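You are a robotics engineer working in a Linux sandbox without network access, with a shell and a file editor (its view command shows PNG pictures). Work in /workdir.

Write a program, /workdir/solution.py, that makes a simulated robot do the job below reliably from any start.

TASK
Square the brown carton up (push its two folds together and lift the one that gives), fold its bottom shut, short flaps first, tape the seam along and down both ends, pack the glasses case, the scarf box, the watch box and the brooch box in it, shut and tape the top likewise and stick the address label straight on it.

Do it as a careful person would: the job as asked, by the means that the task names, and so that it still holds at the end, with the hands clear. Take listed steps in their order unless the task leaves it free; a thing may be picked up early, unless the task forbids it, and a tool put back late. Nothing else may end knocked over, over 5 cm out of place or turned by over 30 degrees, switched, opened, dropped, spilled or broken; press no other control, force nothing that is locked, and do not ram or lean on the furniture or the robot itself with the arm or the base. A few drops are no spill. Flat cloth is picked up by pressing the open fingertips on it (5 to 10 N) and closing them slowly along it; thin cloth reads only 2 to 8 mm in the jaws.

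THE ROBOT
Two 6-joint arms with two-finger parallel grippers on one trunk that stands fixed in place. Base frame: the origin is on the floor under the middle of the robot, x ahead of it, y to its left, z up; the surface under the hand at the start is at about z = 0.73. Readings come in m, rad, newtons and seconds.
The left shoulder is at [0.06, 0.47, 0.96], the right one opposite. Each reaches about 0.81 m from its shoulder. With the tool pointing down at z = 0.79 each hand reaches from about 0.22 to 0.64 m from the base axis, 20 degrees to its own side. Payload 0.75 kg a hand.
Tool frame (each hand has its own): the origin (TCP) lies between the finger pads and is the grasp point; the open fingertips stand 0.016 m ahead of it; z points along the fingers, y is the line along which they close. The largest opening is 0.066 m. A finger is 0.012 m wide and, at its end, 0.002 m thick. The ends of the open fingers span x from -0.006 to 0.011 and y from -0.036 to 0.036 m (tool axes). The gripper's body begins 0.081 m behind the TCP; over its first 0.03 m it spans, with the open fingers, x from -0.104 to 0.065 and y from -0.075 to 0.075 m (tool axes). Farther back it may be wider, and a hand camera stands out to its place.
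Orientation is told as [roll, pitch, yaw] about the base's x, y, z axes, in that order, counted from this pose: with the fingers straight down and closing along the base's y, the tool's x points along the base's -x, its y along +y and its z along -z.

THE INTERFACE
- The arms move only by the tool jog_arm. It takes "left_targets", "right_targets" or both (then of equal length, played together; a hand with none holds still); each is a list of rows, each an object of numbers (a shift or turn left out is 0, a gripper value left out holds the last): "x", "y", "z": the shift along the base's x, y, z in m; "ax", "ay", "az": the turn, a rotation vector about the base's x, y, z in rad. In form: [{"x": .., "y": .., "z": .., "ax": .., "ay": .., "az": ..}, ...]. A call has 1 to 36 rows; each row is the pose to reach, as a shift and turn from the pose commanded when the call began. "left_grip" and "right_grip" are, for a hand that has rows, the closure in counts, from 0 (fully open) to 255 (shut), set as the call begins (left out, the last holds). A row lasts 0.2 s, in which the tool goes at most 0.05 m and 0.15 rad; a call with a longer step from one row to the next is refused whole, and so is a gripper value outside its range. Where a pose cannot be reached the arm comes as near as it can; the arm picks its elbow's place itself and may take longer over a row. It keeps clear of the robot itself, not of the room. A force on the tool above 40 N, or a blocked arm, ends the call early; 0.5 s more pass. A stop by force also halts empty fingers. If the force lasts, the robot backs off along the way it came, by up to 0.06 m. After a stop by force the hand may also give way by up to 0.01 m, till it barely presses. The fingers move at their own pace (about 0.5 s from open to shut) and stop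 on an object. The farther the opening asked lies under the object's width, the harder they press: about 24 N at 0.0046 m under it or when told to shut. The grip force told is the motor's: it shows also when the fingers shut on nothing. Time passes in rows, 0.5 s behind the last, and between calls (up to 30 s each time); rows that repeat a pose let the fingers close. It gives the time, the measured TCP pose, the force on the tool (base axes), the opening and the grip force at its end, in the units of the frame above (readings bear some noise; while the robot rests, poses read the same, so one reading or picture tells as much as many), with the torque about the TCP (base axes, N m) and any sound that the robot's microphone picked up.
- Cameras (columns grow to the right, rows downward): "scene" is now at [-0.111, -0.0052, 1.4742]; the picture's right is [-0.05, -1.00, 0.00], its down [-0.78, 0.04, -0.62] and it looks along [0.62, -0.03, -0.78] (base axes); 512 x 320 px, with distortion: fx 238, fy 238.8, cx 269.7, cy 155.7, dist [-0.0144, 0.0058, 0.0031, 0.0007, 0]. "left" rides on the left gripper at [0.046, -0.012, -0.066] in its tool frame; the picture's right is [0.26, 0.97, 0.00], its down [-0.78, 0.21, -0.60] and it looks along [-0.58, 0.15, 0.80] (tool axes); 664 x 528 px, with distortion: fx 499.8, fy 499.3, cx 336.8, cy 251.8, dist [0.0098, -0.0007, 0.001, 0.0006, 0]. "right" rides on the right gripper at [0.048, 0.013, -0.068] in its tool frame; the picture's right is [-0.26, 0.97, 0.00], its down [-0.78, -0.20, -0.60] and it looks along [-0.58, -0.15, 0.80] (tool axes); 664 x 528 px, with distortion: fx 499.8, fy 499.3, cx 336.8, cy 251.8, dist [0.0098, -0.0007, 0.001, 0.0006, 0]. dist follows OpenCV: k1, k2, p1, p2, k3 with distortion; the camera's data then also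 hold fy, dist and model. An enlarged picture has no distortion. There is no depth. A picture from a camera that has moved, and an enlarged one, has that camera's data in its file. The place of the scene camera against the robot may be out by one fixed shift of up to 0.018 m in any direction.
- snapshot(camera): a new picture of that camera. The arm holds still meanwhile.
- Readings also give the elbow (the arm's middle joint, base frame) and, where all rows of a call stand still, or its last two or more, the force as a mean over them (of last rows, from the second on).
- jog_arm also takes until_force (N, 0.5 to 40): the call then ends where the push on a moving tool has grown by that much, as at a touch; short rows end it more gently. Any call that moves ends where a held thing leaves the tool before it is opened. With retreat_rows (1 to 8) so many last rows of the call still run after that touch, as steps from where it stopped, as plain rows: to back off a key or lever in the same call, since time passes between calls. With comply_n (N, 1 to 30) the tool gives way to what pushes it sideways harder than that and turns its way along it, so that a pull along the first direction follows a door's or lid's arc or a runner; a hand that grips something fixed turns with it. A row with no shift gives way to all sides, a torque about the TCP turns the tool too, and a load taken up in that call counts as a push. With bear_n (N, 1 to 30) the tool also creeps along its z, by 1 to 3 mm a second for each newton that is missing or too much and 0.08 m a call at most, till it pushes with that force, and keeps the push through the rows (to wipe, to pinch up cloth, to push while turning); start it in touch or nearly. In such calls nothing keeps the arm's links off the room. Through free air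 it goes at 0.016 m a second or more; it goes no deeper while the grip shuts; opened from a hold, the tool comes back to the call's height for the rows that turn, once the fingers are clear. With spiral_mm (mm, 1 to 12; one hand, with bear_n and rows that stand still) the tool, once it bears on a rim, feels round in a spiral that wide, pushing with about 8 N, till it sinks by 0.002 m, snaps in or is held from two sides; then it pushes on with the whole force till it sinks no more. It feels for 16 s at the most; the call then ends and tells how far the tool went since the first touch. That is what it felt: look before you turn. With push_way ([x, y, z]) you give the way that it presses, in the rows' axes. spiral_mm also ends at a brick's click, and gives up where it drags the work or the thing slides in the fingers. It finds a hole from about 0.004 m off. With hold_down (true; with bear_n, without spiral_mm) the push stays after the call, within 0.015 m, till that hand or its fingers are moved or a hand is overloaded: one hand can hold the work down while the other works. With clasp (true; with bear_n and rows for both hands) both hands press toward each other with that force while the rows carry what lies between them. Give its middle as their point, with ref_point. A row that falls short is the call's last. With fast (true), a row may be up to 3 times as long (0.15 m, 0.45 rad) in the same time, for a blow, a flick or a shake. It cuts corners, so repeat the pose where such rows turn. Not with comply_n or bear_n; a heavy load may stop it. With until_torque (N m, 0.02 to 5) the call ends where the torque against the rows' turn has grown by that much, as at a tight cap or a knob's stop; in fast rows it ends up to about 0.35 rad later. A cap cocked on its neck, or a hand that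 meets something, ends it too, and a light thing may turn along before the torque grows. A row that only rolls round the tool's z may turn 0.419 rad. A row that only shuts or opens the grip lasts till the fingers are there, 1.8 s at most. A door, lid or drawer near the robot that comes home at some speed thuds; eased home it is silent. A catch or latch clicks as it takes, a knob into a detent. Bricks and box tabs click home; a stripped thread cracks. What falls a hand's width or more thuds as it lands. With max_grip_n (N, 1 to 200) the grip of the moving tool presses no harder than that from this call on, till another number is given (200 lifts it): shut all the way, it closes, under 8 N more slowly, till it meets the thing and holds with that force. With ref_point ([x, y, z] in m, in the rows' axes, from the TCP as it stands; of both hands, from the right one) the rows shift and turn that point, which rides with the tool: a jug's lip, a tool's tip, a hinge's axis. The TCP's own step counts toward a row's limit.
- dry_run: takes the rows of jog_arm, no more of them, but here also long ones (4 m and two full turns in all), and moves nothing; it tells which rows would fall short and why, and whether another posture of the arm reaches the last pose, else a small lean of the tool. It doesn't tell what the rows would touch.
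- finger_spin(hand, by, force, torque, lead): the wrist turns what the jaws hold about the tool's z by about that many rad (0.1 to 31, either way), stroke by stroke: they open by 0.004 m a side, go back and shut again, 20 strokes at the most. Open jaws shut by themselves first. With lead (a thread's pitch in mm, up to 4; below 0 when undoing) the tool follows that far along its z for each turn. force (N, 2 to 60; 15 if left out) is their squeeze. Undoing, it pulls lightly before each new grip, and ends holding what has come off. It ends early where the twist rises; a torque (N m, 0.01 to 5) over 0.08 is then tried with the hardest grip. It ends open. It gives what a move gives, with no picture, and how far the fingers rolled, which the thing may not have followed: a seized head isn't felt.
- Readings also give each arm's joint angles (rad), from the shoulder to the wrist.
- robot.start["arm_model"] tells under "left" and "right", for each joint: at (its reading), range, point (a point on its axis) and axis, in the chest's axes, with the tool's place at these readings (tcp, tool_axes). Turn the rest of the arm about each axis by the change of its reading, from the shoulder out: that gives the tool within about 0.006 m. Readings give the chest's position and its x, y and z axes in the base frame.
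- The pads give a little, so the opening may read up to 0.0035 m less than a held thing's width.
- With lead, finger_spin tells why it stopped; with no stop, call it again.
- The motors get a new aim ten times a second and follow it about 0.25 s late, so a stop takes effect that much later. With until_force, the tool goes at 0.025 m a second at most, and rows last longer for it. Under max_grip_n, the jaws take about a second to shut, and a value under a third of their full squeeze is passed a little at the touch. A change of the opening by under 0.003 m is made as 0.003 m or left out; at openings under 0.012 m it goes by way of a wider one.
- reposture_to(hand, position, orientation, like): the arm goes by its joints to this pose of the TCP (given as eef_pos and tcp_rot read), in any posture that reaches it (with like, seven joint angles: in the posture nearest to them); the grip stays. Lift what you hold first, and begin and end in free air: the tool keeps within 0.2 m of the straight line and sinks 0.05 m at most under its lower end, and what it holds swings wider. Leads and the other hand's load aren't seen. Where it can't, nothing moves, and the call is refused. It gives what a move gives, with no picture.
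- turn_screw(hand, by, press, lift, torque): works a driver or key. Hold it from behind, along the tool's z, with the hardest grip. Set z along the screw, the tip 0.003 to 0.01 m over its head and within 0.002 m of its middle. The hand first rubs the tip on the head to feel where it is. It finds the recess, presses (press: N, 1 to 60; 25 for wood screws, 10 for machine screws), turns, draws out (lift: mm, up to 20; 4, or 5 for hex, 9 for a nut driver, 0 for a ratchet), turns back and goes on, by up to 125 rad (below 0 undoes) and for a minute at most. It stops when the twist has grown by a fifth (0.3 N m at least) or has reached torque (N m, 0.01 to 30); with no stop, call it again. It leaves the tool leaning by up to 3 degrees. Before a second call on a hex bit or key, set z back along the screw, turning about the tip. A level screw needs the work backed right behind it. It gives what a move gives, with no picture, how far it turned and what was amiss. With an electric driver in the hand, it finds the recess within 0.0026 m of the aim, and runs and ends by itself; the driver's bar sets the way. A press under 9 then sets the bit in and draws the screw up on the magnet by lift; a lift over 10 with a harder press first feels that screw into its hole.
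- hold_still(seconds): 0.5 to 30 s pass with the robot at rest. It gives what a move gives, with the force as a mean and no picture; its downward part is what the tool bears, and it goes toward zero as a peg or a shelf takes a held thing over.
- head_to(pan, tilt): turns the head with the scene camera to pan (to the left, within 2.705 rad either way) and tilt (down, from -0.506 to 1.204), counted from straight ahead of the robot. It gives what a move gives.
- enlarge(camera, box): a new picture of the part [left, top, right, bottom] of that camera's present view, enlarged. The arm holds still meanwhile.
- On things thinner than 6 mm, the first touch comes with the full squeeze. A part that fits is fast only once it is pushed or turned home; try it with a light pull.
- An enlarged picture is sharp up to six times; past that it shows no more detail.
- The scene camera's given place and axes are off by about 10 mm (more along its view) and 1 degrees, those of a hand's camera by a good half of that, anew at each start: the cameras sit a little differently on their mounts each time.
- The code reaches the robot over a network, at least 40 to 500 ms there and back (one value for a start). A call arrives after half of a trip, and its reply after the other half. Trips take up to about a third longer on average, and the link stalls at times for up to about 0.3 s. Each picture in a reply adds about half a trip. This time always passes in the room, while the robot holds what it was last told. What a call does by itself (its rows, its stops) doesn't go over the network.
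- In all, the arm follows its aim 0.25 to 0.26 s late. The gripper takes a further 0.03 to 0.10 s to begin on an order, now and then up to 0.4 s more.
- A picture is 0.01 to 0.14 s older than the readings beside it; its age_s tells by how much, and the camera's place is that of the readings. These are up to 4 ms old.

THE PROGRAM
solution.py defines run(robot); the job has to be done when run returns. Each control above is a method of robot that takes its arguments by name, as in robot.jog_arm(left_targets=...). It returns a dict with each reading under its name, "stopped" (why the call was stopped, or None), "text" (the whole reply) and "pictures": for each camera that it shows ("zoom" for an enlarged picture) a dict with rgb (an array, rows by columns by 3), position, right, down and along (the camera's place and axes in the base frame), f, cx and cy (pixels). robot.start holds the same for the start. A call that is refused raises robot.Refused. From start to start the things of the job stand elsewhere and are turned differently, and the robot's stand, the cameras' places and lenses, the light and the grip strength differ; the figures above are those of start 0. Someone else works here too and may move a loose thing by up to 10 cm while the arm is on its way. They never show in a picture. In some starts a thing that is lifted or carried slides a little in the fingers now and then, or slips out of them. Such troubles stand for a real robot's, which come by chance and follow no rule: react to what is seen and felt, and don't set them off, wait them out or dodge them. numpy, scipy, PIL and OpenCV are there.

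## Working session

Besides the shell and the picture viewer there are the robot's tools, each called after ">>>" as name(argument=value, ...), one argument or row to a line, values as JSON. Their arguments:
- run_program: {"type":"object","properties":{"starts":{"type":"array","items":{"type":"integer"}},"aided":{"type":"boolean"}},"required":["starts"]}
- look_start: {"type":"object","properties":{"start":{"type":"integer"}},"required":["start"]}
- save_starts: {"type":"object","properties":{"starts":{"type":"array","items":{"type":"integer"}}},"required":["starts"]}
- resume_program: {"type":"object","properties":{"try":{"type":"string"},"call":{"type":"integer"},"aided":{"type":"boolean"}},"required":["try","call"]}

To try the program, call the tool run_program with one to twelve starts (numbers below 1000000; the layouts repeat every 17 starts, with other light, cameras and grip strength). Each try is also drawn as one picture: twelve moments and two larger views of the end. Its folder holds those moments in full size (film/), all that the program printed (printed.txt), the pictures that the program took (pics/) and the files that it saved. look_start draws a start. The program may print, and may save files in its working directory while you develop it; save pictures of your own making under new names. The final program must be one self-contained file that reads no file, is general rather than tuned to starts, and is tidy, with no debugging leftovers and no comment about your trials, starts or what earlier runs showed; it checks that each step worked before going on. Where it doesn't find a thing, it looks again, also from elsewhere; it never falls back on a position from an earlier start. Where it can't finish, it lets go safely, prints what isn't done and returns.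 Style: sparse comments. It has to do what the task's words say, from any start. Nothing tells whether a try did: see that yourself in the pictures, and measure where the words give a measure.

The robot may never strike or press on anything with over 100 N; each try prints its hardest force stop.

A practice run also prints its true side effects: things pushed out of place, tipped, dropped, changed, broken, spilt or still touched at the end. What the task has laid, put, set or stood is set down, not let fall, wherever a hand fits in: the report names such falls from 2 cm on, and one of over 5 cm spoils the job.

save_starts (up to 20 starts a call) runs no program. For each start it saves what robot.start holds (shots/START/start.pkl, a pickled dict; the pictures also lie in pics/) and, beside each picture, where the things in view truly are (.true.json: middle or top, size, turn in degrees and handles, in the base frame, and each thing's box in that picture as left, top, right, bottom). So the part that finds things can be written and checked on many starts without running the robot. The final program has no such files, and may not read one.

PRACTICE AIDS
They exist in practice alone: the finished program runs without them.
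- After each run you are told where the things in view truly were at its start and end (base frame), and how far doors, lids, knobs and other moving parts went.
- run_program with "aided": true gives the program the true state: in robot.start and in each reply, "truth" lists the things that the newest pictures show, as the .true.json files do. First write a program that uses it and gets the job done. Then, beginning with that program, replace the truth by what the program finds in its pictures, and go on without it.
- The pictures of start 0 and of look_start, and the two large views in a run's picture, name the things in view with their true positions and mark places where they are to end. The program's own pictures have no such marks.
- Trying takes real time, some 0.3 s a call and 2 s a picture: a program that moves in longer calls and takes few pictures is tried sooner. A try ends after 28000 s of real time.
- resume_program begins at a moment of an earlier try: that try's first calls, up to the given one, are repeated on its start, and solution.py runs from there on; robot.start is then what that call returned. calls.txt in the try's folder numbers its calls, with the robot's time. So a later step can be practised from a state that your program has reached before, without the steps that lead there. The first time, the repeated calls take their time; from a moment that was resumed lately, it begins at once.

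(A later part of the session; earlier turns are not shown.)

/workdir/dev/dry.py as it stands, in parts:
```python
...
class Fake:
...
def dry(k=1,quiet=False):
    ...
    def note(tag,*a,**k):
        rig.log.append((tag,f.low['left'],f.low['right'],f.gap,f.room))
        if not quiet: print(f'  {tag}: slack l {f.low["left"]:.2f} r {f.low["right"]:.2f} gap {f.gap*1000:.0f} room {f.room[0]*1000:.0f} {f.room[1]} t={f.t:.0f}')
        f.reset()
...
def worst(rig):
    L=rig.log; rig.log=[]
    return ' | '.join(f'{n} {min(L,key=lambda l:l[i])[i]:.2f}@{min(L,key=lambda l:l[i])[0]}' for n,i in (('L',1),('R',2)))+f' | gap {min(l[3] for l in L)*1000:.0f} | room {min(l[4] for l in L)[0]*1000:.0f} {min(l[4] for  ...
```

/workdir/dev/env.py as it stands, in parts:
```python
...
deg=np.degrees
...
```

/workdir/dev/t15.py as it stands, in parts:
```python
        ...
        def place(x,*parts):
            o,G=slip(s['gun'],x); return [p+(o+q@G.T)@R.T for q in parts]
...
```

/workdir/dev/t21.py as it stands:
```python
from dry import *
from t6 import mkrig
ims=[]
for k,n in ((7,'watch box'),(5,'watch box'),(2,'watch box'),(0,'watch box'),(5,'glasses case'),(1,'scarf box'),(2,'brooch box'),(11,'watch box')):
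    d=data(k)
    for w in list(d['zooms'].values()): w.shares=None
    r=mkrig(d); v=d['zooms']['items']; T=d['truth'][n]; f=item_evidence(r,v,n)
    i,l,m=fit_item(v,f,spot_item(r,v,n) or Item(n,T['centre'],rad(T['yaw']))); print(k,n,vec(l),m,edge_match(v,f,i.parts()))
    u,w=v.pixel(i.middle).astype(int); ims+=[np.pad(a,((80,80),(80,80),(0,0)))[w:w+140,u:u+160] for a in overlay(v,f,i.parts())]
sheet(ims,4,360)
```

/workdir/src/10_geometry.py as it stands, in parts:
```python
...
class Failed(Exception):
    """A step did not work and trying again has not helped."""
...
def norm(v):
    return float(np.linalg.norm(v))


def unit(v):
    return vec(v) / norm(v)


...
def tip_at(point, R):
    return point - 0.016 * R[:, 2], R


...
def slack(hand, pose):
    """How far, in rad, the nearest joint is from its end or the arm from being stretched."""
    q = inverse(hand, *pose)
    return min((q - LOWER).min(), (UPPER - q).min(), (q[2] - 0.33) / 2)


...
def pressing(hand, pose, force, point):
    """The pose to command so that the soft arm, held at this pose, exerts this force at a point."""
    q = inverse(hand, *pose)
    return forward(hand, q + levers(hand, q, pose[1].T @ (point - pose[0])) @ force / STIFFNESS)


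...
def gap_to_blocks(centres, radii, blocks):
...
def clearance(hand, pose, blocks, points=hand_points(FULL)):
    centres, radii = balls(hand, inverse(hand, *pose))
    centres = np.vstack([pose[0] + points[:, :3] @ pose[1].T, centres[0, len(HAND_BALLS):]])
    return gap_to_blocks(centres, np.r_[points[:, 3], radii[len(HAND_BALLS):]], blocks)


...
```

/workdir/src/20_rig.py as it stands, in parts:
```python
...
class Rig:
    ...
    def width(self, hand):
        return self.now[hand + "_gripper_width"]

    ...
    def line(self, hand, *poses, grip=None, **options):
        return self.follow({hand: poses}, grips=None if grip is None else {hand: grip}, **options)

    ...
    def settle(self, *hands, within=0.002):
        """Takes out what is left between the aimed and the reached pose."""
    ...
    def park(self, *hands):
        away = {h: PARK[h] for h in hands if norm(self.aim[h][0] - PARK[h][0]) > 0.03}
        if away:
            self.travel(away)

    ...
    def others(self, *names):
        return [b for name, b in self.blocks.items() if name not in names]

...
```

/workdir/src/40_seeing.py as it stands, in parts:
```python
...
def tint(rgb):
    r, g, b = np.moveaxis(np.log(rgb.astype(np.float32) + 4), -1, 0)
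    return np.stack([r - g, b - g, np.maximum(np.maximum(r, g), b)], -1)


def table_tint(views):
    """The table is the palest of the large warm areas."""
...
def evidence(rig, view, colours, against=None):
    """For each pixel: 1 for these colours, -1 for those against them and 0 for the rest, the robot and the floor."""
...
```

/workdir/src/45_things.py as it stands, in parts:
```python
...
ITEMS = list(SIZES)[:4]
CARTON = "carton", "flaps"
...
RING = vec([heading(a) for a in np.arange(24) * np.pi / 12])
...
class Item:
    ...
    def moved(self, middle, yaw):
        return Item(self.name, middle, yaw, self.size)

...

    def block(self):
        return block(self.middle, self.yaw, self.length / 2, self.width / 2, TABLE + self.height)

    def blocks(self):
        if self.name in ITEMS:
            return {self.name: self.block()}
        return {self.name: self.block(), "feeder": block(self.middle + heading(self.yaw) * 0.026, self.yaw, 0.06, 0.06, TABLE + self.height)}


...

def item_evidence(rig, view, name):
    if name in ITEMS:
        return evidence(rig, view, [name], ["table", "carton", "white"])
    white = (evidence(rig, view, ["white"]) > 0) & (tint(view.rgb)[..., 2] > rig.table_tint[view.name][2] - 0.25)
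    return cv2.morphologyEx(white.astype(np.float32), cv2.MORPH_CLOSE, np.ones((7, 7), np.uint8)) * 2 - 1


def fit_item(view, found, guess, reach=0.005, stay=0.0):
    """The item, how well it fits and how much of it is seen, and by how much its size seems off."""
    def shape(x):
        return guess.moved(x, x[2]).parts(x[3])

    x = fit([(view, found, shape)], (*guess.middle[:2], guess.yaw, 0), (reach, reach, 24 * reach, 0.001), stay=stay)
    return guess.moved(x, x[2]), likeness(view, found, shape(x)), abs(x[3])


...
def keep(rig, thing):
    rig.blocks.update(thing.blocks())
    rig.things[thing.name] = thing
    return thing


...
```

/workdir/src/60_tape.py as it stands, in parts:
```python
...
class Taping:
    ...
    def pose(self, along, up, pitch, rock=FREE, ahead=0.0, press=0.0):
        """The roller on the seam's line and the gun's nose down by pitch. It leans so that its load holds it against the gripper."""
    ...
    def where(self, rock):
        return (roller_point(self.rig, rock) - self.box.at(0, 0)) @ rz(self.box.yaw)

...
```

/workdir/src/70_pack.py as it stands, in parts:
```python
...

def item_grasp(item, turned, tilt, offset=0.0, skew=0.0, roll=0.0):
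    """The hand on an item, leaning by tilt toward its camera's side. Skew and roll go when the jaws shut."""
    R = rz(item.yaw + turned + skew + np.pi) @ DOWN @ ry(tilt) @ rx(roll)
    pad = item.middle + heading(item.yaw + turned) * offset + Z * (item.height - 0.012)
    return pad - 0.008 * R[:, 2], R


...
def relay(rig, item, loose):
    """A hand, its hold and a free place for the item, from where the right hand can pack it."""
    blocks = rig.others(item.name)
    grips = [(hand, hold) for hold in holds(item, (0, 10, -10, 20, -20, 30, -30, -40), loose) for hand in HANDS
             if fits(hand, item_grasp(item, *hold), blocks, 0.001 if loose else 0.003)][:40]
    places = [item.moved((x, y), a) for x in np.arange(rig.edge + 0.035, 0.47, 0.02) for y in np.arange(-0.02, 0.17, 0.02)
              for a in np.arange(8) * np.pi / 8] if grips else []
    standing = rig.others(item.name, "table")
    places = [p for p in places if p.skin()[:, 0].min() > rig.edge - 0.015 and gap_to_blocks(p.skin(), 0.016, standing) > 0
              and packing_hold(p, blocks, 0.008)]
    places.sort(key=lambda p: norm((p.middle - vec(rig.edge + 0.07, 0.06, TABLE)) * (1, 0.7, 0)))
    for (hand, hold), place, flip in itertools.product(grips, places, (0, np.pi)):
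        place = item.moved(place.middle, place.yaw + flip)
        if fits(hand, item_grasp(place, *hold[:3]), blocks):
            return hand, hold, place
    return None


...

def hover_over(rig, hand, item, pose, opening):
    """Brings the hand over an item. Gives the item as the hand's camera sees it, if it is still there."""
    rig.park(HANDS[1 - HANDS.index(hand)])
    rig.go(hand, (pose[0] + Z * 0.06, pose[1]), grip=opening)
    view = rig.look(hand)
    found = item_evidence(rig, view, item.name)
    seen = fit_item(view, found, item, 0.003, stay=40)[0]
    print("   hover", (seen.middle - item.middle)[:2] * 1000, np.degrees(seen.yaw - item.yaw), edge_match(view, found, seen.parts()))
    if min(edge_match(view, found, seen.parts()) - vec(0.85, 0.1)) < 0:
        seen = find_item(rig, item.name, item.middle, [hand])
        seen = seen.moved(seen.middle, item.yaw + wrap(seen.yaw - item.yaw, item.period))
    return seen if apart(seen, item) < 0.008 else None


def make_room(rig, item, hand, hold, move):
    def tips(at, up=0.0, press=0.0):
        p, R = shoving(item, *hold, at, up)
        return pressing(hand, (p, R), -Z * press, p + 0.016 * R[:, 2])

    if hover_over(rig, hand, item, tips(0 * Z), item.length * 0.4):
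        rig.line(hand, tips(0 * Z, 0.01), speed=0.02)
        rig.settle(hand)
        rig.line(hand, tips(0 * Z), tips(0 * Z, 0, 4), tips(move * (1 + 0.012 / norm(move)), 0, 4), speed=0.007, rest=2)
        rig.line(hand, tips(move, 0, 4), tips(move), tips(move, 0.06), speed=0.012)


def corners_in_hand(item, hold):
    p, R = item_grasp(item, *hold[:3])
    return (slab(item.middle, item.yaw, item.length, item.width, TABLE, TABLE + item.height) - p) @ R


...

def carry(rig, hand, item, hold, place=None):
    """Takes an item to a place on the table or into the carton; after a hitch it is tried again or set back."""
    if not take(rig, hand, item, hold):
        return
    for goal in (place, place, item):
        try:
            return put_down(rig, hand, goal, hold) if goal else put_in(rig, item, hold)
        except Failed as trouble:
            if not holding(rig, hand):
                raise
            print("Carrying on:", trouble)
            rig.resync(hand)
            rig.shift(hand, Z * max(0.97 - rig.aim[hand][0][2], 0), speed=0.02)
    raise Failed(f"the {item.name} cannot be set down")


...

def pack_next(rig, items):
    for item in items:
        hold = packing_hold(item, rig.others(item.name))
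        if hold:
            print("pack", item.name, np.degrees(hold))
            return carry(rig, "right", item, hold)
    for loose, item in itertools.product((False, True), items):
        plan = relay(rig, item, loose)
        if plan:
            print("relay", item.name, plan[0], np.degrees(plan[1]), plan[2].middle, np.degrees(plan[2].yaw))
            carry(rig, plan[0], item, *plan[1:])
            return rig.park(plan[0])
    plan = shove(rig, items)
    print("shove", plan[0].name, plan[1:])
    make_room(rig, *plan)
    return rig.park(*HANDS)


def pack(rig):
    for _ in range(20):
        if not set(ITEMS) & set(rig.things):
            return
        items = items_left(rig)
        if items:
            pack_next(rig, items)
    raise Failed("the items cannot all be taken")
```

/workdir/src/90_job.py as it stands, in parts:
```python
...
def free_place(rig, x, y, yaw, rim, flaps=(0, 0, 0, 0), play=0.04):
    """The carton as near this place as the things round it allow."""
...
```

View /workdir/v/a.png

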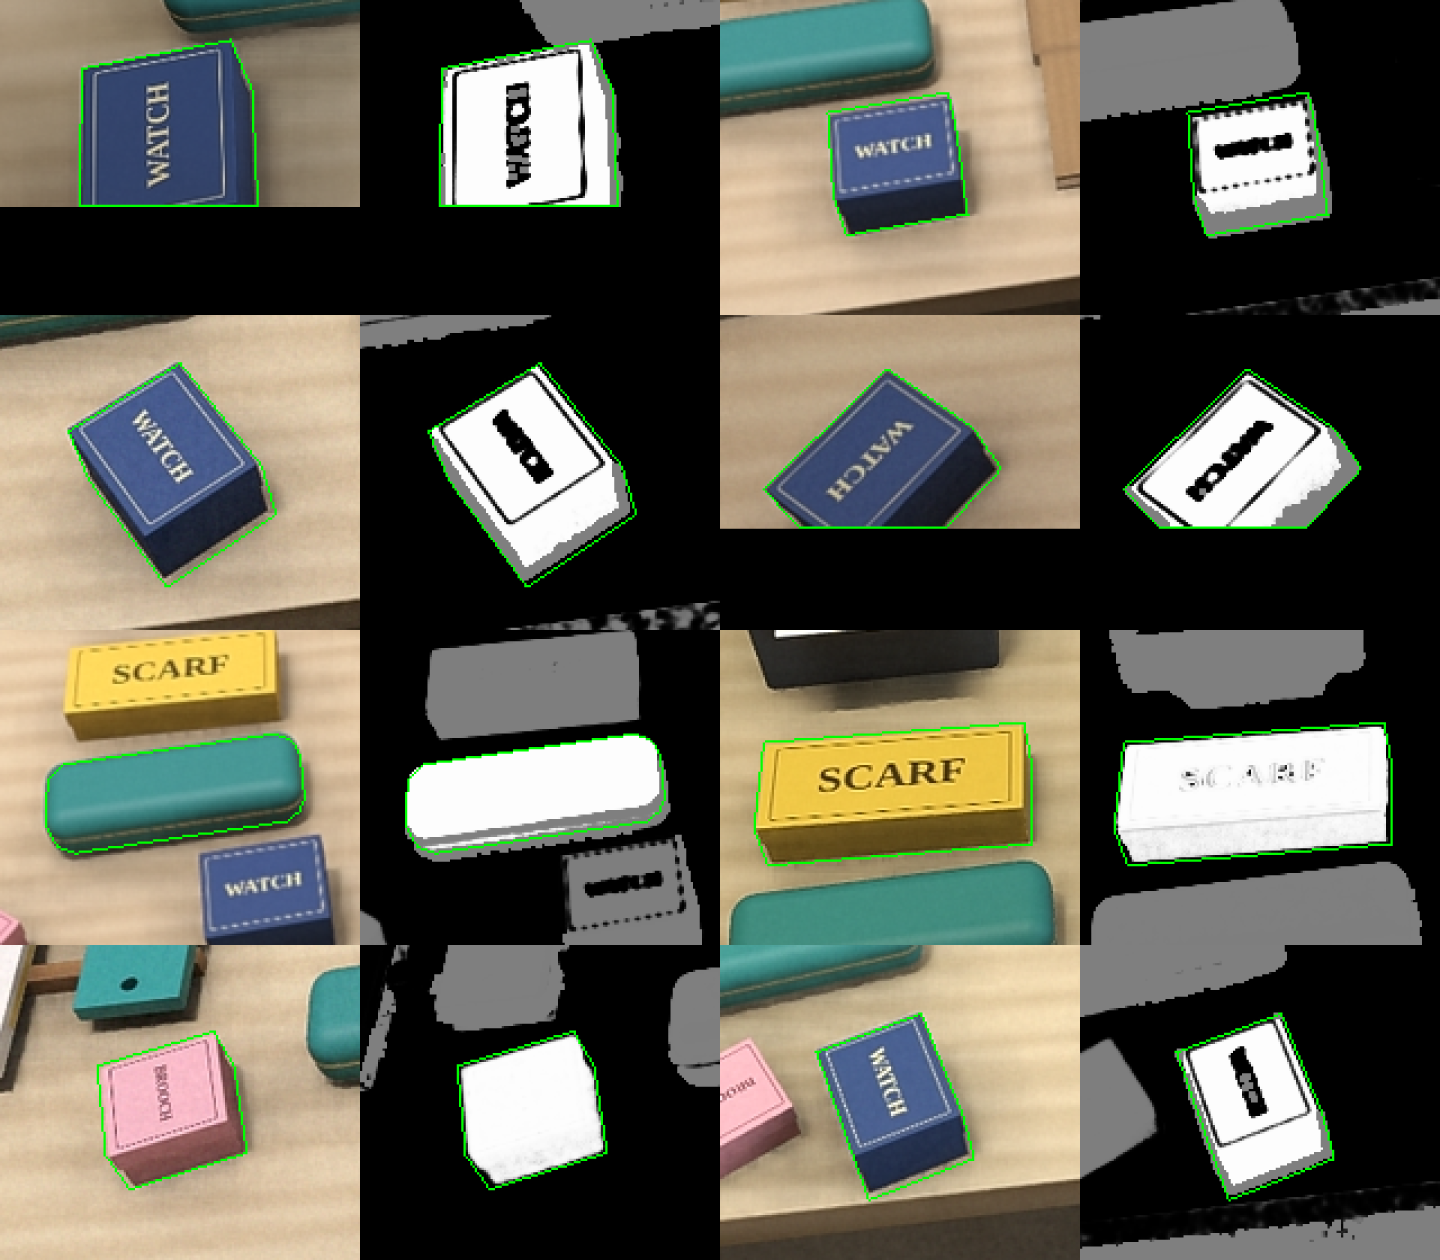

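```bash
cd /workdir && python - <<'E'
p='/workdir/src/45_things.py'; s=open(p).read()
old=s[s.index('def item_evidence'):s.index('def fit_item')]
s=s.replace(old,'''def item_evidence(rig, view, name):
    """The item's colour, with the print on it filled in."""
    if name in ITEMS:
        found = evidence(rig, view, [name], ["table", "carton", "white"])
    else:
        bright = tint(view.rgb)[..., 2] > rig.table_tint[view.name][2] - 0.25
        found = np.where((evidence(rig, view, ["white"]) > 0) & bright, 1, -1).astype(np.float32)
    size = 2 * int(0.004 * view.focal[0] / (view.place[2] - TABLE)) + 3
    own = (found > 0.3).astype(np.uint8)
    return np.where(cv2.morphologyEx(own, cv2.MORPH_CLOSE, np.ones((size, size), np.uint8)) > own, np.float32(1), found)


''')
open(p,'w').write(s)
E
cd dev && python t21.py | cut -c1-60 && cat > t22.py <<'E'
from dry import *
import sys
def hov(rig,hand,item,pose,opening):
    rig.park(HANDS[1 - HANDS.index(hand)]); rig.go(hand,(pose[0]+Z*.06,pose[1])); rig.robot.r[hand+'_gripper_width']=item.width; return item
env.hover_over=hov
env.items_left=lambda rig:sorted((rig.things[n] for n in ITEMS if n in rig.things), key=lambda i: norm(i.middle - vec(rig.edge + 0.04, 0.05, TABLE)))
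_mr=env.make_room
def mr(rig,item,hand,hold,move): _mr(rig,item,hand,hold,move); keep(rig,item.moved(item.middle+move,item.yaw))
env.make_room=mr
log=[]
env.print=lambda *a,**k:log.append(' '.join(str(x)[:5] if i==1 else str(x.round(2) if hasattr(x,'round') else x) for i,x in enumerate(a[:4])))
for k in map(int,sys.argv[1:]):
    rig=dry(k,True); t=time.time(); log.clear(); rig.robot.skip=('table',)+tuple(ITEMS)+CARTON
    keep(rig,free_place(rig,.42,-.21,-5,LOW_RIM,(0,-50,0,-50)))
    try: env.pack(rig)
    except Failed as e: log.append('FAILED '+str(e))
    print(k,f'cpu {time.time()-t:.0f} t={rig.robot.t:.0f}',' ; '.join(log).replace('. ',' ').replace('.]',']').replace('  ',' '),'\n   ',worst(rig))
E
python t22.py $(seq 0 15)
```

```text
7 watch box [0.999 0.59 ] 0.0009632999291676309 (np.float64(
5 watch box [0.989 0.788] 0.0027255317564437525 (np.float64(
2 watch box [0.995 0.865] 0.0017207491892884082 (np.float64(
0 watch box [1.    0.665] 0.0014429473238634302 (np.float64(
5 glasses case [0.995 0.91 ] 0.0005637872788383079 (np.float
1 scarf box [0.995 0.938] 0.0014900442927211638 (np.float64(
2 brooch box [0.991 0.952] 0.001364693577756975 (np.float64(
11 watch box [0.998 0.894] 0.0016807525325654466 (np.float64
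0 cpu 4 t=123 relay glass left [180  0  0  0  0] ; pack glass [0 0 0 0 0] ; relay watch left [180  0  0  0  0] ; pack watch [ 0 10 0 0 0] ; FAILED there is no way to take the brooch box or the scarf box 
    L 0.36@touch | R 0.11@touch | gap 292 | room 11 r:platform@touch
1 cpu 13 t=301 relay glass left [0 0 0 0 0] ; pack glass [0 0 0 0 0] ; relay watch left [0 0 0 0 0] ; pack watch [ 0 20 0 0 0] ; relay scarf left [ 0  0  0  0 -13] ; pack scarf [0 0 0 0 0] ; shove brooc ('left', (0, np.float64(0.0)), array([ 0.005, -0.019, 0  ])) ; shove brooc ('left', (0, np.float64(0.0)), array([-0 , -0.02, 0 ])) ; shove brooc ('left', (0, np.float64(0.0)), array([-0 , -0.02, 0 ])) ; pack brooc [90 20 0 0 0] 
    L 0.35@touch | R 0.07@touch | gap 291 | room 4 l:address label@touch
2 cpu 24 t=394 relay watch left [0 0 0 0 0] ; pack watch [ 0 20 0 0 0] ; relay glass left [0 0 0 0 0] ; pack glass [ 0 20 0 0 0] ; shove scarf ('left', (0, np.float64(0.20943951023931956)), array([-0.04, 0 , 0 ])) ; relay scarf left [ 0 -10  0  0  0] ; pack scarf [ 0 20 0 0 0] ; shove brooc ('left', (0, np.float64(0.0)), array([-0.02, 0 , 0 ])) ; shove brooc ('left', (0, np.float64(0.0)), array([-0.02, 0 , 0 ])) ; shove brooc ('left', (0, np.float64(0.0)), array([-0.02, 0 , 0 ])) ; shove brooc ('left', (0, np.float64(0.0)), array([-0.02, 0 , 0 ])) ; shove brooc ('left', (0, np.float64(0.0)), array([-0.014, -0.014, 0  ])) ; shove brooc ('left', (0, np.float64(0.0)), array([-0 , -0.02, 0 ])) ; shove brooc ('left', (0, np.float64(0.0)), array([-0 , -0.02, 0 ])) ; shove brooc ('left', (0, np.float64(0.0)), array([-0 , -0.02, 0 ])) ; shove brooc ('left', (0, np.float64(0.0)), array([-0 , -0.02, 0 ])) ; shove brooc ('left', (0, np.float64(0.0)), array([-0 , -0.02, 0 ])) ; shove brooc ('left', (0, np.float64(0.0)),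 array([-0 , -0.02, 0 ])) ; shove brooc ('left', (0, np.float64(0.0)), array([-0 , -0.02, 0 ])) ; shove brooc ('left', (0, np.float64(0.0)), array([-0 , -0.02, 0 ])) ; FAILED the items cannot all be taken 
    L 0.06@touch | R 0.07@touch | gap 291 | room 1 l:address label@touch
3 cpu 19 t=367 relay watch left [180  0  0  0  0] ; pack watch [ 0 20 0 0 0] ; relay glass left [0 0 0 0 0] ; pack glass [ 0 20 0 0 0] ; relay scarf left [ 0  0  -1.15 0  -7 ] ; pack scarf [ 0 20 0 0 0] ; shove brooc ('left', (0, np.float64(0.0)), array([-0.02, 0 , 0 ])) ; shove brooc ('left', (0, np.float64(0.0)), array([-0.02, 0 , 0 ])) ; shove brooc ('left', (0, np.float64(0.0)), array([-0.014, -0.014, 0  ])) ; shove brooc ('left', (0, np.float64(0.0)), array([-0 , -0.02, 0 ])) ; shove brooc ('left', (0, np.float64(0.0)), array([-0 , -0.02, 0 ])) ; shove brooc ('left', (0, np.float64(0.0)), array([-0 , -0.02, 0 ])) ; shove brooc ('left', (0, np.float64(0.0)), array([-0 , -0.02, 0 ])) ; shove brooc ('left', (0, np.float64(0.0)), array([-0 , -0.02, 0 ])) ; shove brooc ('left', (0, np.float64(0.0)), array([-0 , -0.02, 0 ])) ; pack brooc [180 20  0  0  0] 
    L 0.08@touch | R 0.07@touch | gap 281 | room -2 l:address label@touch
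4 cpu 32 t=398 relay watch left [180  0  0  0  0] ; pack watch [ 0 20 0 0 0] ; relay glass left [0 0 0 0 0] ; pack glass [0 0 0 0 0] ; relay scarf left [0 0 0 0 0] ; pack scarf [0 0 0 0 0] ; shove brooc ('left', (0, np.float64(0.0)), array([-0.02, 0 , 0 ])) ; shove brooc ('left', (0, np.float64(0.0)), array([-0.02, 0 , 0 ])) ; shove brooc ('left', (0, np.float64(0.0)), array([-0.02, 0 , 0 ])) ; shove brooc ('left', (0, np.float64(0.0)), array([-0.019, -0.005, 0  ])) ; shove brooc ('left', (0, np.float64(0.0)), array([-0 , -0.02, 0 ])) ; shove brooc ('left', (0, np.float64(0.0)), array([-0 , -0.02, 0 ])) ; shove brooc ('left', (0, np.float64(0.0)), array([-0 , -0.02, 0 ])) ; shove brooc ('left', (0, np.float64(0.0)), array([-0 , -0.02, 0 ])) ; shove brooc ('left', (0, np.float64(0.0)), array([-0 , -0.02, 0 ])) ; shove brooc ('left', (0, np.float64(0.0)), array([-0 , -0.02, 0 ])) ; shove brooc ('left', (0, np.float64(0.0)), array([-0 , -0.02, 0 ])) ; shove brooc ('left', (0, np.float64(0.0)), array([-0 , -0.02, 0 ])) ; pack brooc [180 20  0  0  0] 
    L 0.37@touch | R 0.06@touch | gap 270 | room -2 l:clutter 8@lifted
5 cpu 14 t=350 relay watch left [0 0 0 0 0] ; pack watch [ 0 20 0 0 0] ; relay glass left [0 0 0 0 0] ; pack glass [ 0 20 0 0 0] ; relay scarf left [ 0 0 0 0 -7] ; pack scarf [ 0 20 0 0 0] ; shove brooc ('left', (0, np.float64(0.0)), array([-0.02, 0 , 0 ])) ; shove brooc ('left', (0, np.float64(0.0)), array([-0.01 , -0.017, 0  ])) ; shove brooc ('left', (0, np.float64(0.0)), array([-0 , -0.02, 0 ])) ; shove brooc ('left', (0, np.float64(0.0)), array([-0 , -0.02, 0 ])) ; shove brooc ('left', (0, np.float64(0.0)), array([-0 , -0.02, 0 ])) ; shove brooc ('left', (0, np.float64(0.0)), array([-0 , -0.02, 0 ])) ; shove brooc ('left', (0, np.float64(0.0)), array([-0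 , -0.02, 0 ])) ; pack brooc [90 20 0 0 0] 
    L 0.13@touch | R 0.06@lifted | gap 286 | room -1 l:address label@touch
6 cpu 15 t=353 relay watch left [0 0 0 0 0] ; pack watch [ 0 20 0 0 0] ; relay glass left [0 0 0 0 0] ; pack glass [ 0 20 0 0 0] ; shove scarf ('left', (3.141592653589793, np.float64(0.20943951023931956)), array([-0.02, 0 , 0 ])) ; relay scarf left [180  0  0  0 -7] ; pack scarf [ 0 20 0 0 0] ; shove brooc ('left', (0, np.float64(0.0)), array([ 0.005, -0.019, 0  ])) ; shove brooc ('left', (0, np.float64(0.0)), array([-0 , -0.02, 0 ])) ; shove brooc ('left', (0, np.float64(0.0)), array([-0 , -0.02, 0 ])) ; shove brooc ('left', (0, np.float64(0.0)), array([-0 , -0.02, 0 ])) ; shove brooc ('left', (0, np.float64(0.0)), array([-0 , -0.02, 0 ])) ; shove brooc ('left', (0, np.float64(0.0)), array([-0 , -0.02, 0 ])) ; pack brooc [90 20 0 0 0] 
    L 0.06@touch | R 0.08@touch | gap 281 | room -1 l:address label@touch
7 cpu 22 t=383 relay glass left [0 0 0 0 0] ; pack glass [0 0 0 0 0] ; relay watch left [0 0 0 0 0] ; pack watch [ 0 20 0 0 0] ; relay scarf left [ 0  20  -1.15 0  0 ] ; pack scarf [ 0 10 0 0 0] ; shove brooc ('left', (0, np.float64(0.0)), array([-0.02, 0 , 0 ])) ; shove brooc ('left', (0, np.float64(0.0)), array([-0.02, 0 , 0 ])) ; shove brooc ('left', (0, np.float64(0.0)), array([-0 , -0.02, 0 ])) ; shove brooc ('left', (0, np.float64(0.0)), array([-0 , -0.02, 0 ])) ; shove brooc ('left', (0, np.float64(0.0)), array([-0 , -0.02, 0 ])) ; shove brooc ('left', (0, np.float64(0.0)), array([-0 , -0.02, 0 ])) ; shove brooc ('left', (0, np.float64(0.0)), array([-0 , -0.02, 0 ])) ; shove brooc ('left', (0, np.float64(0.0)), array([-0 , -0.02, 0 ])) ; shove brooc ('left', (0, np.float64(0.0)), array([-0 , -0.02, 0 ])) ; shove brooc ('left', (0, np.float64(0.0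)), array([-0 , -0.02, 0 ])) ; shove brooc ('left', (0, np.float64(0.0)), array([-0 , -0.02, 0 ])) ; pack brooc [180 20  0  0  0] 
    L 0.38@touch | R 0.09@touch | gap 268 | room 1 l:platform@touch
8 cpu 19 t=382 relay watch left [0 0 0 0 0] ; pack watch [ 0 20 0 0 0] ; relay glass left [0 0 0 0 0] ; pack glass [ 0 20 0 0 0] ; relay scarf left [180  20  -2.01  0  13 ] ; pack scarf [ 0 20 0 0 0] ; shove brooc ('left', (0, np.float64(0.0)), array([-0 , -0.02, 0 ])) ; shove brooc ('left', (0, np.float64(0.0)), array([-0 , -0.02, 0 ])) ; shove brooc ('left', (0, np.float64(0.0)), array([-0 , -0.02, 0 ])) ; shove brooc ('left', (0, np.float64(0.0)), array([-0 , -0.02, 0 ])) ; shove brooc ('left', (0, np.float64(0.0)), array([-0 , -0.02, 0 ])) ; shove brooc ('left', (0, np.float64(0.0)), array([-0 , -0.02, 0 ])) ; shove brooc ('left', (0, np.float64(0.0)), array([-0 , -0.02, 0 ])) ; shove brooc ('left', (0, np.float64(0.0)), array([-0 , -0.02, 0 ])) ; shove brooc ('left', (0, np.float64(0.0)), array([-0 , -0.02, 0 ])) ; shove brooc ('left', (0, np.float64(0.0)), array([-0 , -0.02, 0 ])) ; pack brooc [ 0 20 0 0 0] 
    L 0.08@touch | R 0.06@touch | gap 291 | room -9 l:address label@lifted
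9 cpu 17 t=304 pack watch [ 0 20 0 0 0] ; relay glass left [0 0 0 0 0] ; pack glass [0 0 0 0 0] ; relay scarf left [ 0 10 0 0 0] ; pack scarf [0 0 0 0 0] ; shove brooc ('left', (0, np.float64(0.0)), array([-0.02, 0 , 0 ])) ; shove brooc ('left', (0, np.float64(0.0)), array([-0.01 , -0.017, 0  ])) ; shove brooc ('left', (0, np.float64(0.0)), array([-0 , -0.02, 0 ])) ; shove brooc ('left', (0, np.float64(0.0)), array([-0 , -0.02, 0 ])) ; shove brooc ('left', (0, np.float64(0.0)), array([-0 , -0.02, 0 ])) ; shove brooc ('left', (0, np.float64(0.0)), array([-0 , -0.02, 0 ])) ; pack brooc [180 20  0  0  0] 
    L 0.36@touch | R 0.06@touch | gap 270 | room -4 l:address label@lifted
10 cpu 34 t=398 relay watch left [0 0 0 0 0] ; pack watch [ 0 20 0 0 0] ; relay glass left [0 0 0 0 0] ; pack glass [0 0 0 0 0] ; relay scarf left [0 0 0 0 0] ; pack scarf [0 0 0 0 0] ; shove brooc ('left', (0, np.float64(0.0)), array([-0.017, -0.01 , 0  ])) ; shove brooc ('left', (0, np.float64(0.0)), array([-0.02, 0 , 0 ])) ; shove brooc ('left', (0, np.float64(0.0)), array([-0.02, 0 , 0 ])) ; shove brooc ('left', (0, np.float64(0.0)), array([-0.02, 0 , 0 ])) ; shove brooc ('left', (0, np.float64(0.0)), array([-0.02, 0 , 0 ])) ; shove brooc ('left', (0, np.float64(0.0)), array([-0.02, 0 , 0 ])) ; shove brooc ('left', (0, np.float64(0.0)), array([-0.02, 0 , 0 ])) ; shove brooc ('left', (0, np.float64(0.0)), array([-0.02, 0 , 0 ])) ; shove brooc ('left', (0, np.float64(0.0)), array([-0.02, 0 , 0 ])) ; shove brooc ('left', (0, np.float64(0.0)), array([-0.005, 0.019, 0  ])) ; shove brooc ('left', (0, np.float64(0.0)), array([-0 , -0.02, 0 ])) ; shove brooc ('left', (0, np.float64(0.0)), array([-0 , -0.02, 0 ])) ; shove brooc ('left', (0, np.float64(0.0)), array([-0 , -0.02, 0 ])) ; shove brooc ('left',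 (0, np.float64(0.0)), array([-0 , -0.02, 0 ])) ; FAILED the items cannot all be taken 
    L 0.22@touch | R 0.07@touch | gap 291 | room 7 r:platform@touch
11 cpu 14 t=309 pack watch [ 0 20 0 0 0] ; relay glass left [0 0 0 0 0] ; pack glass [ 0 20 0 0 0] ; relay scarf left [ 0  10  -2.01 0  0 ] ; pack scarf [ 0 20 0 0 0] ; shove brooc ('left', (0, np.float64(0.0)), array([-0.02, 0 , 0 ])) ; shove brooc ('left', (0, np.float64(0.0)), array([-0.005, 0.019, 0  ])) ; shove brooc ('left', (0, np.float64(0.0)), array([-0 , -0.02, 0 ])) ; shove brooc ('left', (0, np.float64(0.0)), array([-0 , -0.02, 0 ])) ; shove brooc ('left', (0, np.float64(0.0)), array([-0 , -0.02, 0 ])) ; shove brooc ('left', (0, np.float64(0.0)), array([-0 , -0.02, 0 ])) ; pack brooc [90 20 0 0 0] 
    L 0.24@touch | R 0.06@touch | gap 266 | room -3 l:address label@lifted
12 cpu 35 t=357 relay watch left [ 0 20 0 0 0] ; pack watch [ 0 20 0 0 0] ; shove glass ('left', (0, np.float64(0.0)), array([-0.02, 0 , 0 ])) ; shove scarf ('left', (3.141592653589793, np.float64(0.20943951023931956)), array([-0.019, 0.005, 0  ])) ; shove brooc ('left', (0, np.float64(0.0)), array([-0.014, -0.014, 0  ])) ; shove glass ('left', (0, np.float64(0.0)), array([-0.02, 0 , 0 ])) ; shove scarf ('left', (3.141592653589793, np.float64(0.20943951023931956)), array([-0.019, 0.005, 0  ])) ; shove brooc ('left', (0, np.float64(0.0)), array([0 , 0.02, 0 ])) ; shove brooc ('left', (0, np.float64(0.0)), array([-0 , -0.02, 0 ])) ; shove brooc ('left', (0, np.float64(0.0)), array([0 , 0.02, 0 ])) ; shove brooc ('left', (0, np.float64(0.0)), array([-0 , -0.02, 0 ])) ; shove brooc ('left', (0, np.float64(0.0)), array([0 , 0.02, 0 ])) ; shove brooc ('left', (0, np.float64(0.0)), array([-0 , -0.02, 0 ])) ; shove brooc ('left', (0, np.float64(0.0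)), array([0 , 0.02, 0 ])) ; shove brooc ('left', (0, np.float64(0.0)), array([-0 , -0.02, 0 ])) ; shove brooc ('left', (0, np.float64(0.0)), array([0 , 0.02, 0 ])) ; shove brooc ('left', (0, np.float64(0.0)), array([-0 , -0.02, 0 ])) ; shove brooc ('left', (0, np.float64(0.0)), array([0 , 0.02, 0 ])) ; shove brooc ('left', (0, np.float64(0.0)), array([-0 , -0.02, 0 ])) ; shove brooc ('left', (0, np.float64(0.0)), array([0 , 0.02, 0 ])) ; FAILED the items cannot all be taken 
    L 0.31@touch | R 0.26@touch | gap 341 | room 10 r:platform@lifted
13 cpu 23 t=408 relay watch right [ 0 -10  0  0  0] ; pack watch [180 20  0  0  0] ; relay glass left [ 0 10 0 0 0] ; pack glass [ 0 20 0 0 0] ; relay scarf left [180 10  0 10 13] ; pack scarf [ 0 20 0 0 0] ; shove brooc ('left', (0, np.float64(0.0)), array([-0.02, 0 , 0 ])) ; shove brooc ('left', (0, np.float64(0.0)), array([-0.02, 0 , 0 ])) ; shove brooc ('left', (0, np.float64(0.0)), array([-0.02, 0 , 0 ])) ; shove brooc ('left', (0, np.float64(0.0)), array([-0.017, -0.01 , 0  ])) ; shove brooc ('left', (0, np.float64(0.0)), array([-0 , -0.02, 0 ])) ; shove brooc ('left', (0, np.float64(0.0)), array([-0 , -0.02, 0 ])) ; shove brooc ('left', (0, np.float64(0.0)), array([-0 , -0.02, 0 ])) ; shove brooc ('left', (0, np.float64(0.0)), array([-0 , -0.02, 0 ])) ; shove brooc ('left', (0, np.float64(0.0)), array([-0 , -0.02, 0 ])) ; shove brooc ('left', (0, np.float64(0.0)), array([-0 , -0.02, 0 ])) ; shove brooc ('left', (0, np.float64(0.0)), array([-0 , -0.02, 0 ])) ; shove brooc ('left', (0, np.float64(0.0)), array([-0 , -0.02, 0 ])) ; pack brooc [180 20  0  0  0] 
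    L 0.12@touch | R 0.09@touch | gap 282 | room -3 l:address label@touch
14 cpu 36 t=403 pack watch [ 0 20 0 0 0] ; relay glass left [0 0 0 0 0] ; pack glass [0 0 0 0 0] ; relay scarf left [0 0 0 0 0] ; pack scarf [0 0 0 0 0] ; shove brooc ('left', (0, np.float64(0.0)), array([-0.02, 0 , 0 ])) ; shove brooc ('left', (0, np.float64(0.0)), array([-0.02, 0 , 0 ])) ; shove brooc ('left', (0, np.float64(0.0)), array([-0.02, 0 , 0 ])) ; shove brooc ('left', (0, np.float64(0.0)), array([-0.02, 0 , 0 ])) ; shove brooc ('left', (0, np.float64(0.0)), array([-0.01 , -0.017, 0  ])) ; shove brooc ('left', (0, np.float64(0.0)), array([-0 , -0.02, 0 ])) ; shove brooc ('left', (0, np.float64(0.0)), array([-0 , -0.02, 0 ])) ; shove brooc ('left', (0, np.float64(0.0)), array([-0 , -0.02, 0 ])) ; shove brooc ('left', (0, np.float64(0.0)), array([-0 , -0.02, 0 ])) ; shove brooc ('left', (0, np.float64(0.0)), array([-0 , -0.02, 0 ])) ; shove brooc ('left', (0, np.float64(0.0)), array([-0 , -0.02, 0 ])) ; shove brooc ('left', (0, np.float64(0.0)), array([-0 , -0.02, 0 ])) ; shove brooc ('left', (0, np.float64(0.0)), array([-0 , -0.02, 0 ])) ; shove brooc ('left', (0, np.float64(0.0)), array([-0 , -0.02, 0 ])) ; pack brooc [180 20  0  0  0] ; FAILED the items cannot all be taken 
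    L 0.23@touch | R 0.07@touch | gap 265 | room 6 r:platform@lifted
15 cpu 2 t=256 pack brooc [90 10 0 0 0] ; relay glass left [0 0 0 0 0] ; pack glass [ 0 20 0 0 0] ; relay watch left [0 0 0 0 0] ; pack watch [ 0 20 0 0 0] ; relay scarf left [ 0   0  -2.01  0  -13 ] ; pack scarf [ 0 20 0 0 0] 
    L 0.16@touch | R 0.11@touch | gap 291 | room 1 l:address label@touch
```

```bash
cd /workdir && python - <<'E'
p='/workdir/src/70_pack.py'; s=open(p).read()
a=s.index('def item_grasp'); b=s.index('def hover_over')
s=s[:a]+'''def item_grasp(item, turned, tilt):
    """The hand on an item, leaning by tilt toward its camera's side."""
    R = rz(item.yaw + turned + np.pi) @ DOWN @ ry(tilt)
    return item.middle + Z * (item.height - 0.012) - 0.008 * R[:, 2], R


def fits(hand, pose, blocks, margin=0.004):
    """Whether the hand can come straight down to this pose."""
    return min(slack(hand, (pose[0] + Z * up, pose[1])) for up in (0, 0.07)) > 0.06 and clearance(hand, pose, blocks) > margin


def holds(item, blocks, hands=HANDS, tilts=(0, 10, -10, 20, -20, 30, -30, -40), margin=0.004):
    return ((hand, (turned, rad(tilt))) for tilt in tilts for turned in np.arange(0, 2 * np.pi, item.period) for hand in hands
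            if fits(hand, item_grasp(item, turned, rad(tilt)), blocks, margin))


def packing_hold(item, blocks, margin=0.004):
    return next(holds(item, blocks, ["right"], (0, 10, 20)[::1 if item.length > 0.1 else -1], margin), None)


def relay(rig, item):
    """A hand, its hold and a free place for the item, from where the right hand can pack it."""
    blocks = rig.others("table", item.name)
    grips = list(holds(item, blocks))
    places = [item.moved((x, y), a) for x in np.arange(rig.edge + 0.035, 0.47, 0.02) for y in np.arange(-0.02, 0.17, 0.02)
              for a in np.arange(8) * np.pi / 8] if grips else []
    places.sort(key=lambda p: norm((p.middle - vec(rig.edge + 0.07, 0.06, TABLE)) * (1, 0.7, 0)))
    for place in places:
        if place.skin()[:, 0].min() > rig.edge - 0.015 and gap_to_blocks(place.skin(), 0.016, blocks) > 0 and packing_hold(place, blocks, 0.01):
            for (hand, hold), flip in itertools.product(grips, (0, np.pi)):
                if fits(hand, item_grasp(place, hold[0] + flip, hold[1]), blocks, 0.006):
                    return hand, hold, item.moved(place.middle, place.yaw + flip)
    return None


def dragging(item, turned, tilt, move, share=0.0, up=0.0):
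    """Both fingertips on an item's top, toward its trailing side, so that it does not tip."""
    point = item.middle + move * share - unit(move) * 0.007 + Z * (item.height + up)
    return tip_at(point, rz(item.yaw + turned + np.pi / 2) @ DOWN @ ry(tilt))


def freeing(rig, items):
    """An item, a hand, its hold and a short drag after which the item can be taken."""
    for (far, margin), item in itertools.product(((0.03, 0.01), (0.05, 0.01), (0.08, 0.008), (0.12, 0.005), (0.05, 0.004)), items):
        blocks, skin = rig.others("table", item.name), item.skin()
        for move in sorted(RING * far, key=lambda m: m[0] + 0.3 * m[1]):
            gaps = [gap_to_blocks(skin + move * t, 0, blocks) for t in np.linspace(0, 1, 6)]
            if min(gaps) > min(gaps[0], 0.004) - 0.002 and item.middle[0] + move[0] > rig.edge + 0.04 \\
                    and any(holds(item.moved(item.middle + move, item.yaw), blocks, margin=margin)):
                for tilt, turned, hand in itertools.product(rad((0, 12, -12, 20, -20)), (0, np.pi), HANDS):
                    if all(fits(hand, dragging(item, turned, tilt, move, t), blocks, 0.002) for t in (0, 1)):
                        return item, hand, (turned, tilt, move)
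    raise Failed("there is no way to take the " + " or the ".join(i.name for i in items))


'''+s[b:]
a=s.index('def make_room'); b=s.index('def corners_in_hand')
s=s[:a]+'''def drag_free(rig, item, hand, hold):
    def tips(share, up=0.0, press=0.0):
        p, R = dragging(item, *hold, share, up)
        return pressing(hand, (p, R), (unit(hold[2]) * 0.4 * share - Z) * press, p + 0.016 * R[:, 2])

    if hover_over(rig, hand, item, tips(0), item.length * 0.45):
        rig.line(hand, tips(0, 0.01), speed=0.02)
        rig.settle(hand)
        rig.line(hand, tips(0), tips(0, 0, 4), tips(1, 0, 4), speed=0.007, rest=2)
        rig.note("dragged")
        rig.line(hand, tips(1), tips(1, 0.06), speed=0.012)


'''+s[b:]
s=s.replace('*hold[:3]','*hold')
a=s.index('def pack_next'); b=s.index('def pack(rig)')
s=s[:a]+'''def pack_next(rig, items):
    """Only the right hand reaches into the carton, so far items are first set nearer, and hemmed ones are first drawn free."""
    for item in items:
        plan = packing_hold(item, rig.others("table", item.name))
        if plan:
            print("pack", item.name, np.degrees(plan[1]))
            return carry(rig, item, *plan)
    for item in items:
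        plan = relay(rig, item)
        if plan:
            print("relay", item.name, plan[0], np.degrees(plan[1]), plan[2].middle, np.degrees(plan[2].yaw))
            carry(rig, item, *plan)
            return rig.park(plan[0])
    plan = freeing(rig, items)
    print("drag", plan[0].name, plan[1], plan[2][2][:2] * 100)
    drag_free(rig, *plan)
    return rig.park(*HANDS)


'''+s[b:]
s=s.replace('def carry(rig, hand, item, hold, place=None)','def carry(rig, item, hand, hold, place=None)')
open(p,'w').write(s)
p='/workdir/src/45_things.py'; s=open(p).read()
s=s.replace('''    def block(self):
        return block(self.middle, self.yaw, self.length / 2, self.width / 2, TABLE + self.height)
''','''    def block(self, grow=0.0):
        return block(self.middle, self.yaw, self.length / 2 + grow, self.width / 2 + grow, TABLE + self.height + grow)
''').replace('return {self.name: self.block(), "feeder"','return {self.name: self.block(0.004), "feeder"')
open(p,'w').write(s)
p='/workdir/dev/t22.py'; s=open(p).read()
s=s.replace('''_mr=env.make_room
def mr(rig,item,hand,hold,move): _mr(rig,item,hand,hold,move); keep(rig,item.moved(item.middle+move,item.yaw))
env.make_room=mr''','''_mr=env.drag_free
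def mr(rig,item,hand,hold): _mr(rig,item,hand,hold); keep(rig,item.moved(item.middle+hold[2],item.yaw))
env.drag_free=mr''')
s=s.replace("log.append(' '.join(str(x)[:5] if i==1 else str(x.round(2) if hasattr(x,'round') else x) for i,x in enumerate(a[:4])))","log.append(a[0][0].upper()+a[1][0]+(str(a[3].round().astype(int)) if a[0][0]=='d' else ''))")
s=s.replace("' ; '.join(log)","' '.join(log)").replace("'\\n   ',worst(rig))","worst(rig))").replace("rig=dry(k,True);","rig=dry(k,True); keep(rig,rig.things['address label']);")
open(p,'w').write(s)
E
cd dev; rm ../data/lay*.pkl; python t22.py $(seq 0 15) | cut -c1-220
```

```text
0 cpu 1 t=184 Rg Pg Rw Pw Rb Pb FAILED there is no way to take the scarf box L 0.36@touch | R 0.11@touch | gap 292 | room -6 l:address label@lifted
1 cpu 1 t=304 Rb Pb Rg Pg Rw Pw Ds[-3 -1] Rs Ps L 0.23@dragged | R 0.07@touch | gap 291 | room 7 l:address label@dragged
2 cpu 1 t=310 Rw Pw Rg Pg Rb Pb Ds[-8 -2] Rs Ps L 0.12@touch | R 0.06@touch | gap 291 | room 5 l:address label@dragged
3 cpu 1 t=307 Rw Pw Rg Pg Rb Pb Ds[-3 -1] Rs Ps L 0.14@touch | R 0.11@touch | gap 291 | room 14 l:address label@touch
4 cpu 1 t=285 Rw Pw Rg Pg Rb Pb Rs Ps L 0.43@touch | R 0.06@touch | gap 291 | room -2 l:clutter 8@lifted
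5 cpu 1 t=313 Rw Pw Rg Pg Rb Pb Ds[-3 -1] Rs Ps L 0.12@touch | R 0.09@touch | gap 291 | room 16 l:address label@touch
6 cpu 1 t=323 Rw Pw Rg Pg Rb Pb Ds[-5 -1] Rs Ps L 0.17@dragged | R 0.08@touch | gap 291 | room 16 l:address label@touch
7 cpu 1 t=296 Rg Pg Rw Pw Rb Pb Ds[-3 -1] Rs Ps L 0.35@touch | R 0.11@touch | gap 291 | room 1 l:platform@touch
8 cpu 1 t=304 Rw Pw Rg Pg Rb Pb Ds[-5 0] Rs Ps L 0.18@dragged | R 0.09@touch | gap 291 | room 4 l:address label@dragged
9 cpu 1 t=244 Pw Rb Pb Rg Pg Rs Ps L 0.15@touch | R 0.07@touch | gap 291 | room -8 l:address label@lifted
10 cpu 1 t=297 Rw Pw Rg Pg Rs Ps Rb Pb L 0.22@touch | R 0.07@touch | gap 291 | room -2 l:clutter 7@lifted
11 cpu 1 t=277 Pw Rb Pb Rg Pg Ds[-3 -1] Rs Ps L 0.07@touch | R 0.11@touch | gap 275 | room 7 l:address label@touch
12 cpu 1 t=199 Rb Pb Rg Pg Rw Pw FAILED there is no way to take the scarf box L 0.29@touch | R 0.15@touch | gap 292 | room 11 l:clutter 6@lifted
13 cpu 1 t=303 Rw Pw Rg Pg Rb Pb Ds[-5 -1] Rs Ps L 0.10@touch | R 0.09@touch | gap 291 | room 23 l:address label@dragged
14 cpu 1 t=287 Rw Pw Rg Pg Rs Ps Rb Pb L 0.10@touch | R 0.07@touch | gap 291 | room 0 l:address label@touch
15 cpu 1 t=277 Pb Rg Pg Rw Pw Ds[-5 -1] Rs Ps L 0.18@touch | R 0.11@touch | gap 291 | room 13 l:address label@dragged
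```

```bash
cd /workdir/dev; cat > t23.py <<'E'
from dry import *
for k in (0,12):
    rig=dry(k,True); keep(rig,free_place(rig,.42,-.21,-5,LOW_RIM,(0,-50,0,-50)))
    for n in ('glasses case','watch box','brooch box'): del rig.blocks[n]
    i=rig.things['scarf box']; l=rig.things['address label']; print(k,i.middle,deg(i.yaw),'label',l.middle,deg(l.yaw))
    for tilt in (0,12,-12,20,-20,30,-30):
        for turned in (0,np.pi):
            o=[]
            for pose in (dragging(i,turned,rad(tilt),-X*.03),item_grasp(i,turned,rad(tilt))):
                c=min((clearance('left',pose,[b]),n) for n,b in rig.blocks.items() if n not in('table','scarf box'))
                o.append(f"slack {min(slack('left',(pose[0]+Z*u,pose[1])) for u in (0,.07)):.2f} clear {c[0]*1000:.0f} {c[1]}")
            print('  ',tilt,round(turned),*o,sep=' | ')
E
python t23.py
```

```text
0 [ 0.535 -0.025  0.73 ] 74.3411978264132 label [0.568 0.176 0.73 ] -14.65260289955875
   | 0 | 0 | slack -0.13 clear -32 flaps | slack -0.16 clear -56 flaps
   | 0 | 3 | slack -0.13 clear -32 flaps | slack -0.16 clear -33 flaps
   | 12 | 0 | slack -0.14 clear -33 flaps | slack -0.17 clear -70 flaps
   | 12 | 3 | slack -0.14 clear -33 flaps | slack -0.17 clear -13 flaps
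   | -12 | 0 | slack -0.14 clear -33 flaps | slack -0.17 clear -40 flaps
   | -12 | 3 | slack -0.14 clear -33 flaps | slack -0.17 clear -51 flaps
   | 20 | 0 | slack -0.15 clear -30 flaps | slack -0.18 clear -73 flaps
   | 20 | 3 | slack -0.15 clear -20 flaps | slack -0.18 clear 1 flaps
   | -20 | 0 | slack -0.15 clear -20 flaps | slack -0.18 clear -25 flaps
   | -20 | 3 | slack -0.15 clear -30 flaps | slack -0.18 clear -61 flaps
   | 30 | 0 | slack -0.03 clear -27 flaps | slack -0.20 clear -75 flaps
   | 30 | 3 | slack -0.17 clear -21 flaps | slack -0.20 clear -12 feeder
   | -30 | 0 | slack -0.17 clear -21 flaps | slack -0.20 clear -1 flaps
   | -30 | 3 | slack -0.03 clear -27 flaps | slack -0.20 clear -64 flaps
12 [0.492 0.025 0.73 ] -84.46529259903959 label [0.601 0.069 0.73 ] 16.875493577576425
   | 0 | 0 | slack -0.13 clear 9 flaps | slack -0.16 clear -8 address label
   | 0 | 3 | slack -0.13 clear 9 flaps | slack -0.16 clear -22 flaps
   | 12 | 0 | slack -0.14 clear 4 address label | slack 0.08 clear -11 address label
   | 12 | 3 | slack 0.03 clear 5 flaps | slack -0.17 clear -43 flaps
   | -12 | 0 | slack 0.03 clear 5 flaps | slack -0.17 clear -6 address label
   | -12 | 3 | slack -0.14 clear 6 address label | slack 0.08 clear -12 address label
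   | 20 | 0 | slack -0.15 clear -3 address label | slack 0.18 clear -13 address label
   | 20 | 3 | slack 0.14 clear 3 flaps | slack -0.18 clear -55 flaps
   | -20 | 0 | slack 0.14 clear 3 flaps | slack -0.18 clear -16 flaps
   | -20 | 3 | slack -0.15 clear -0 address label | slack 0.18 clear -13 address label
   | 30 | 0 | slack -0.17 clear -11 address label | slack 0.24 clear -14 address label
   | 30 | 3 | slack 0.20 clear 0 flaps | slack -0.20 clear -66 flaps
   | -30 | 0 | slack 0.20 clear 0 flaps | slack -0.20 clear -34 flaps
   | -30 | 3 | slack -0.17 clear -9 address label | slack 0.24 clear -13 address label
```

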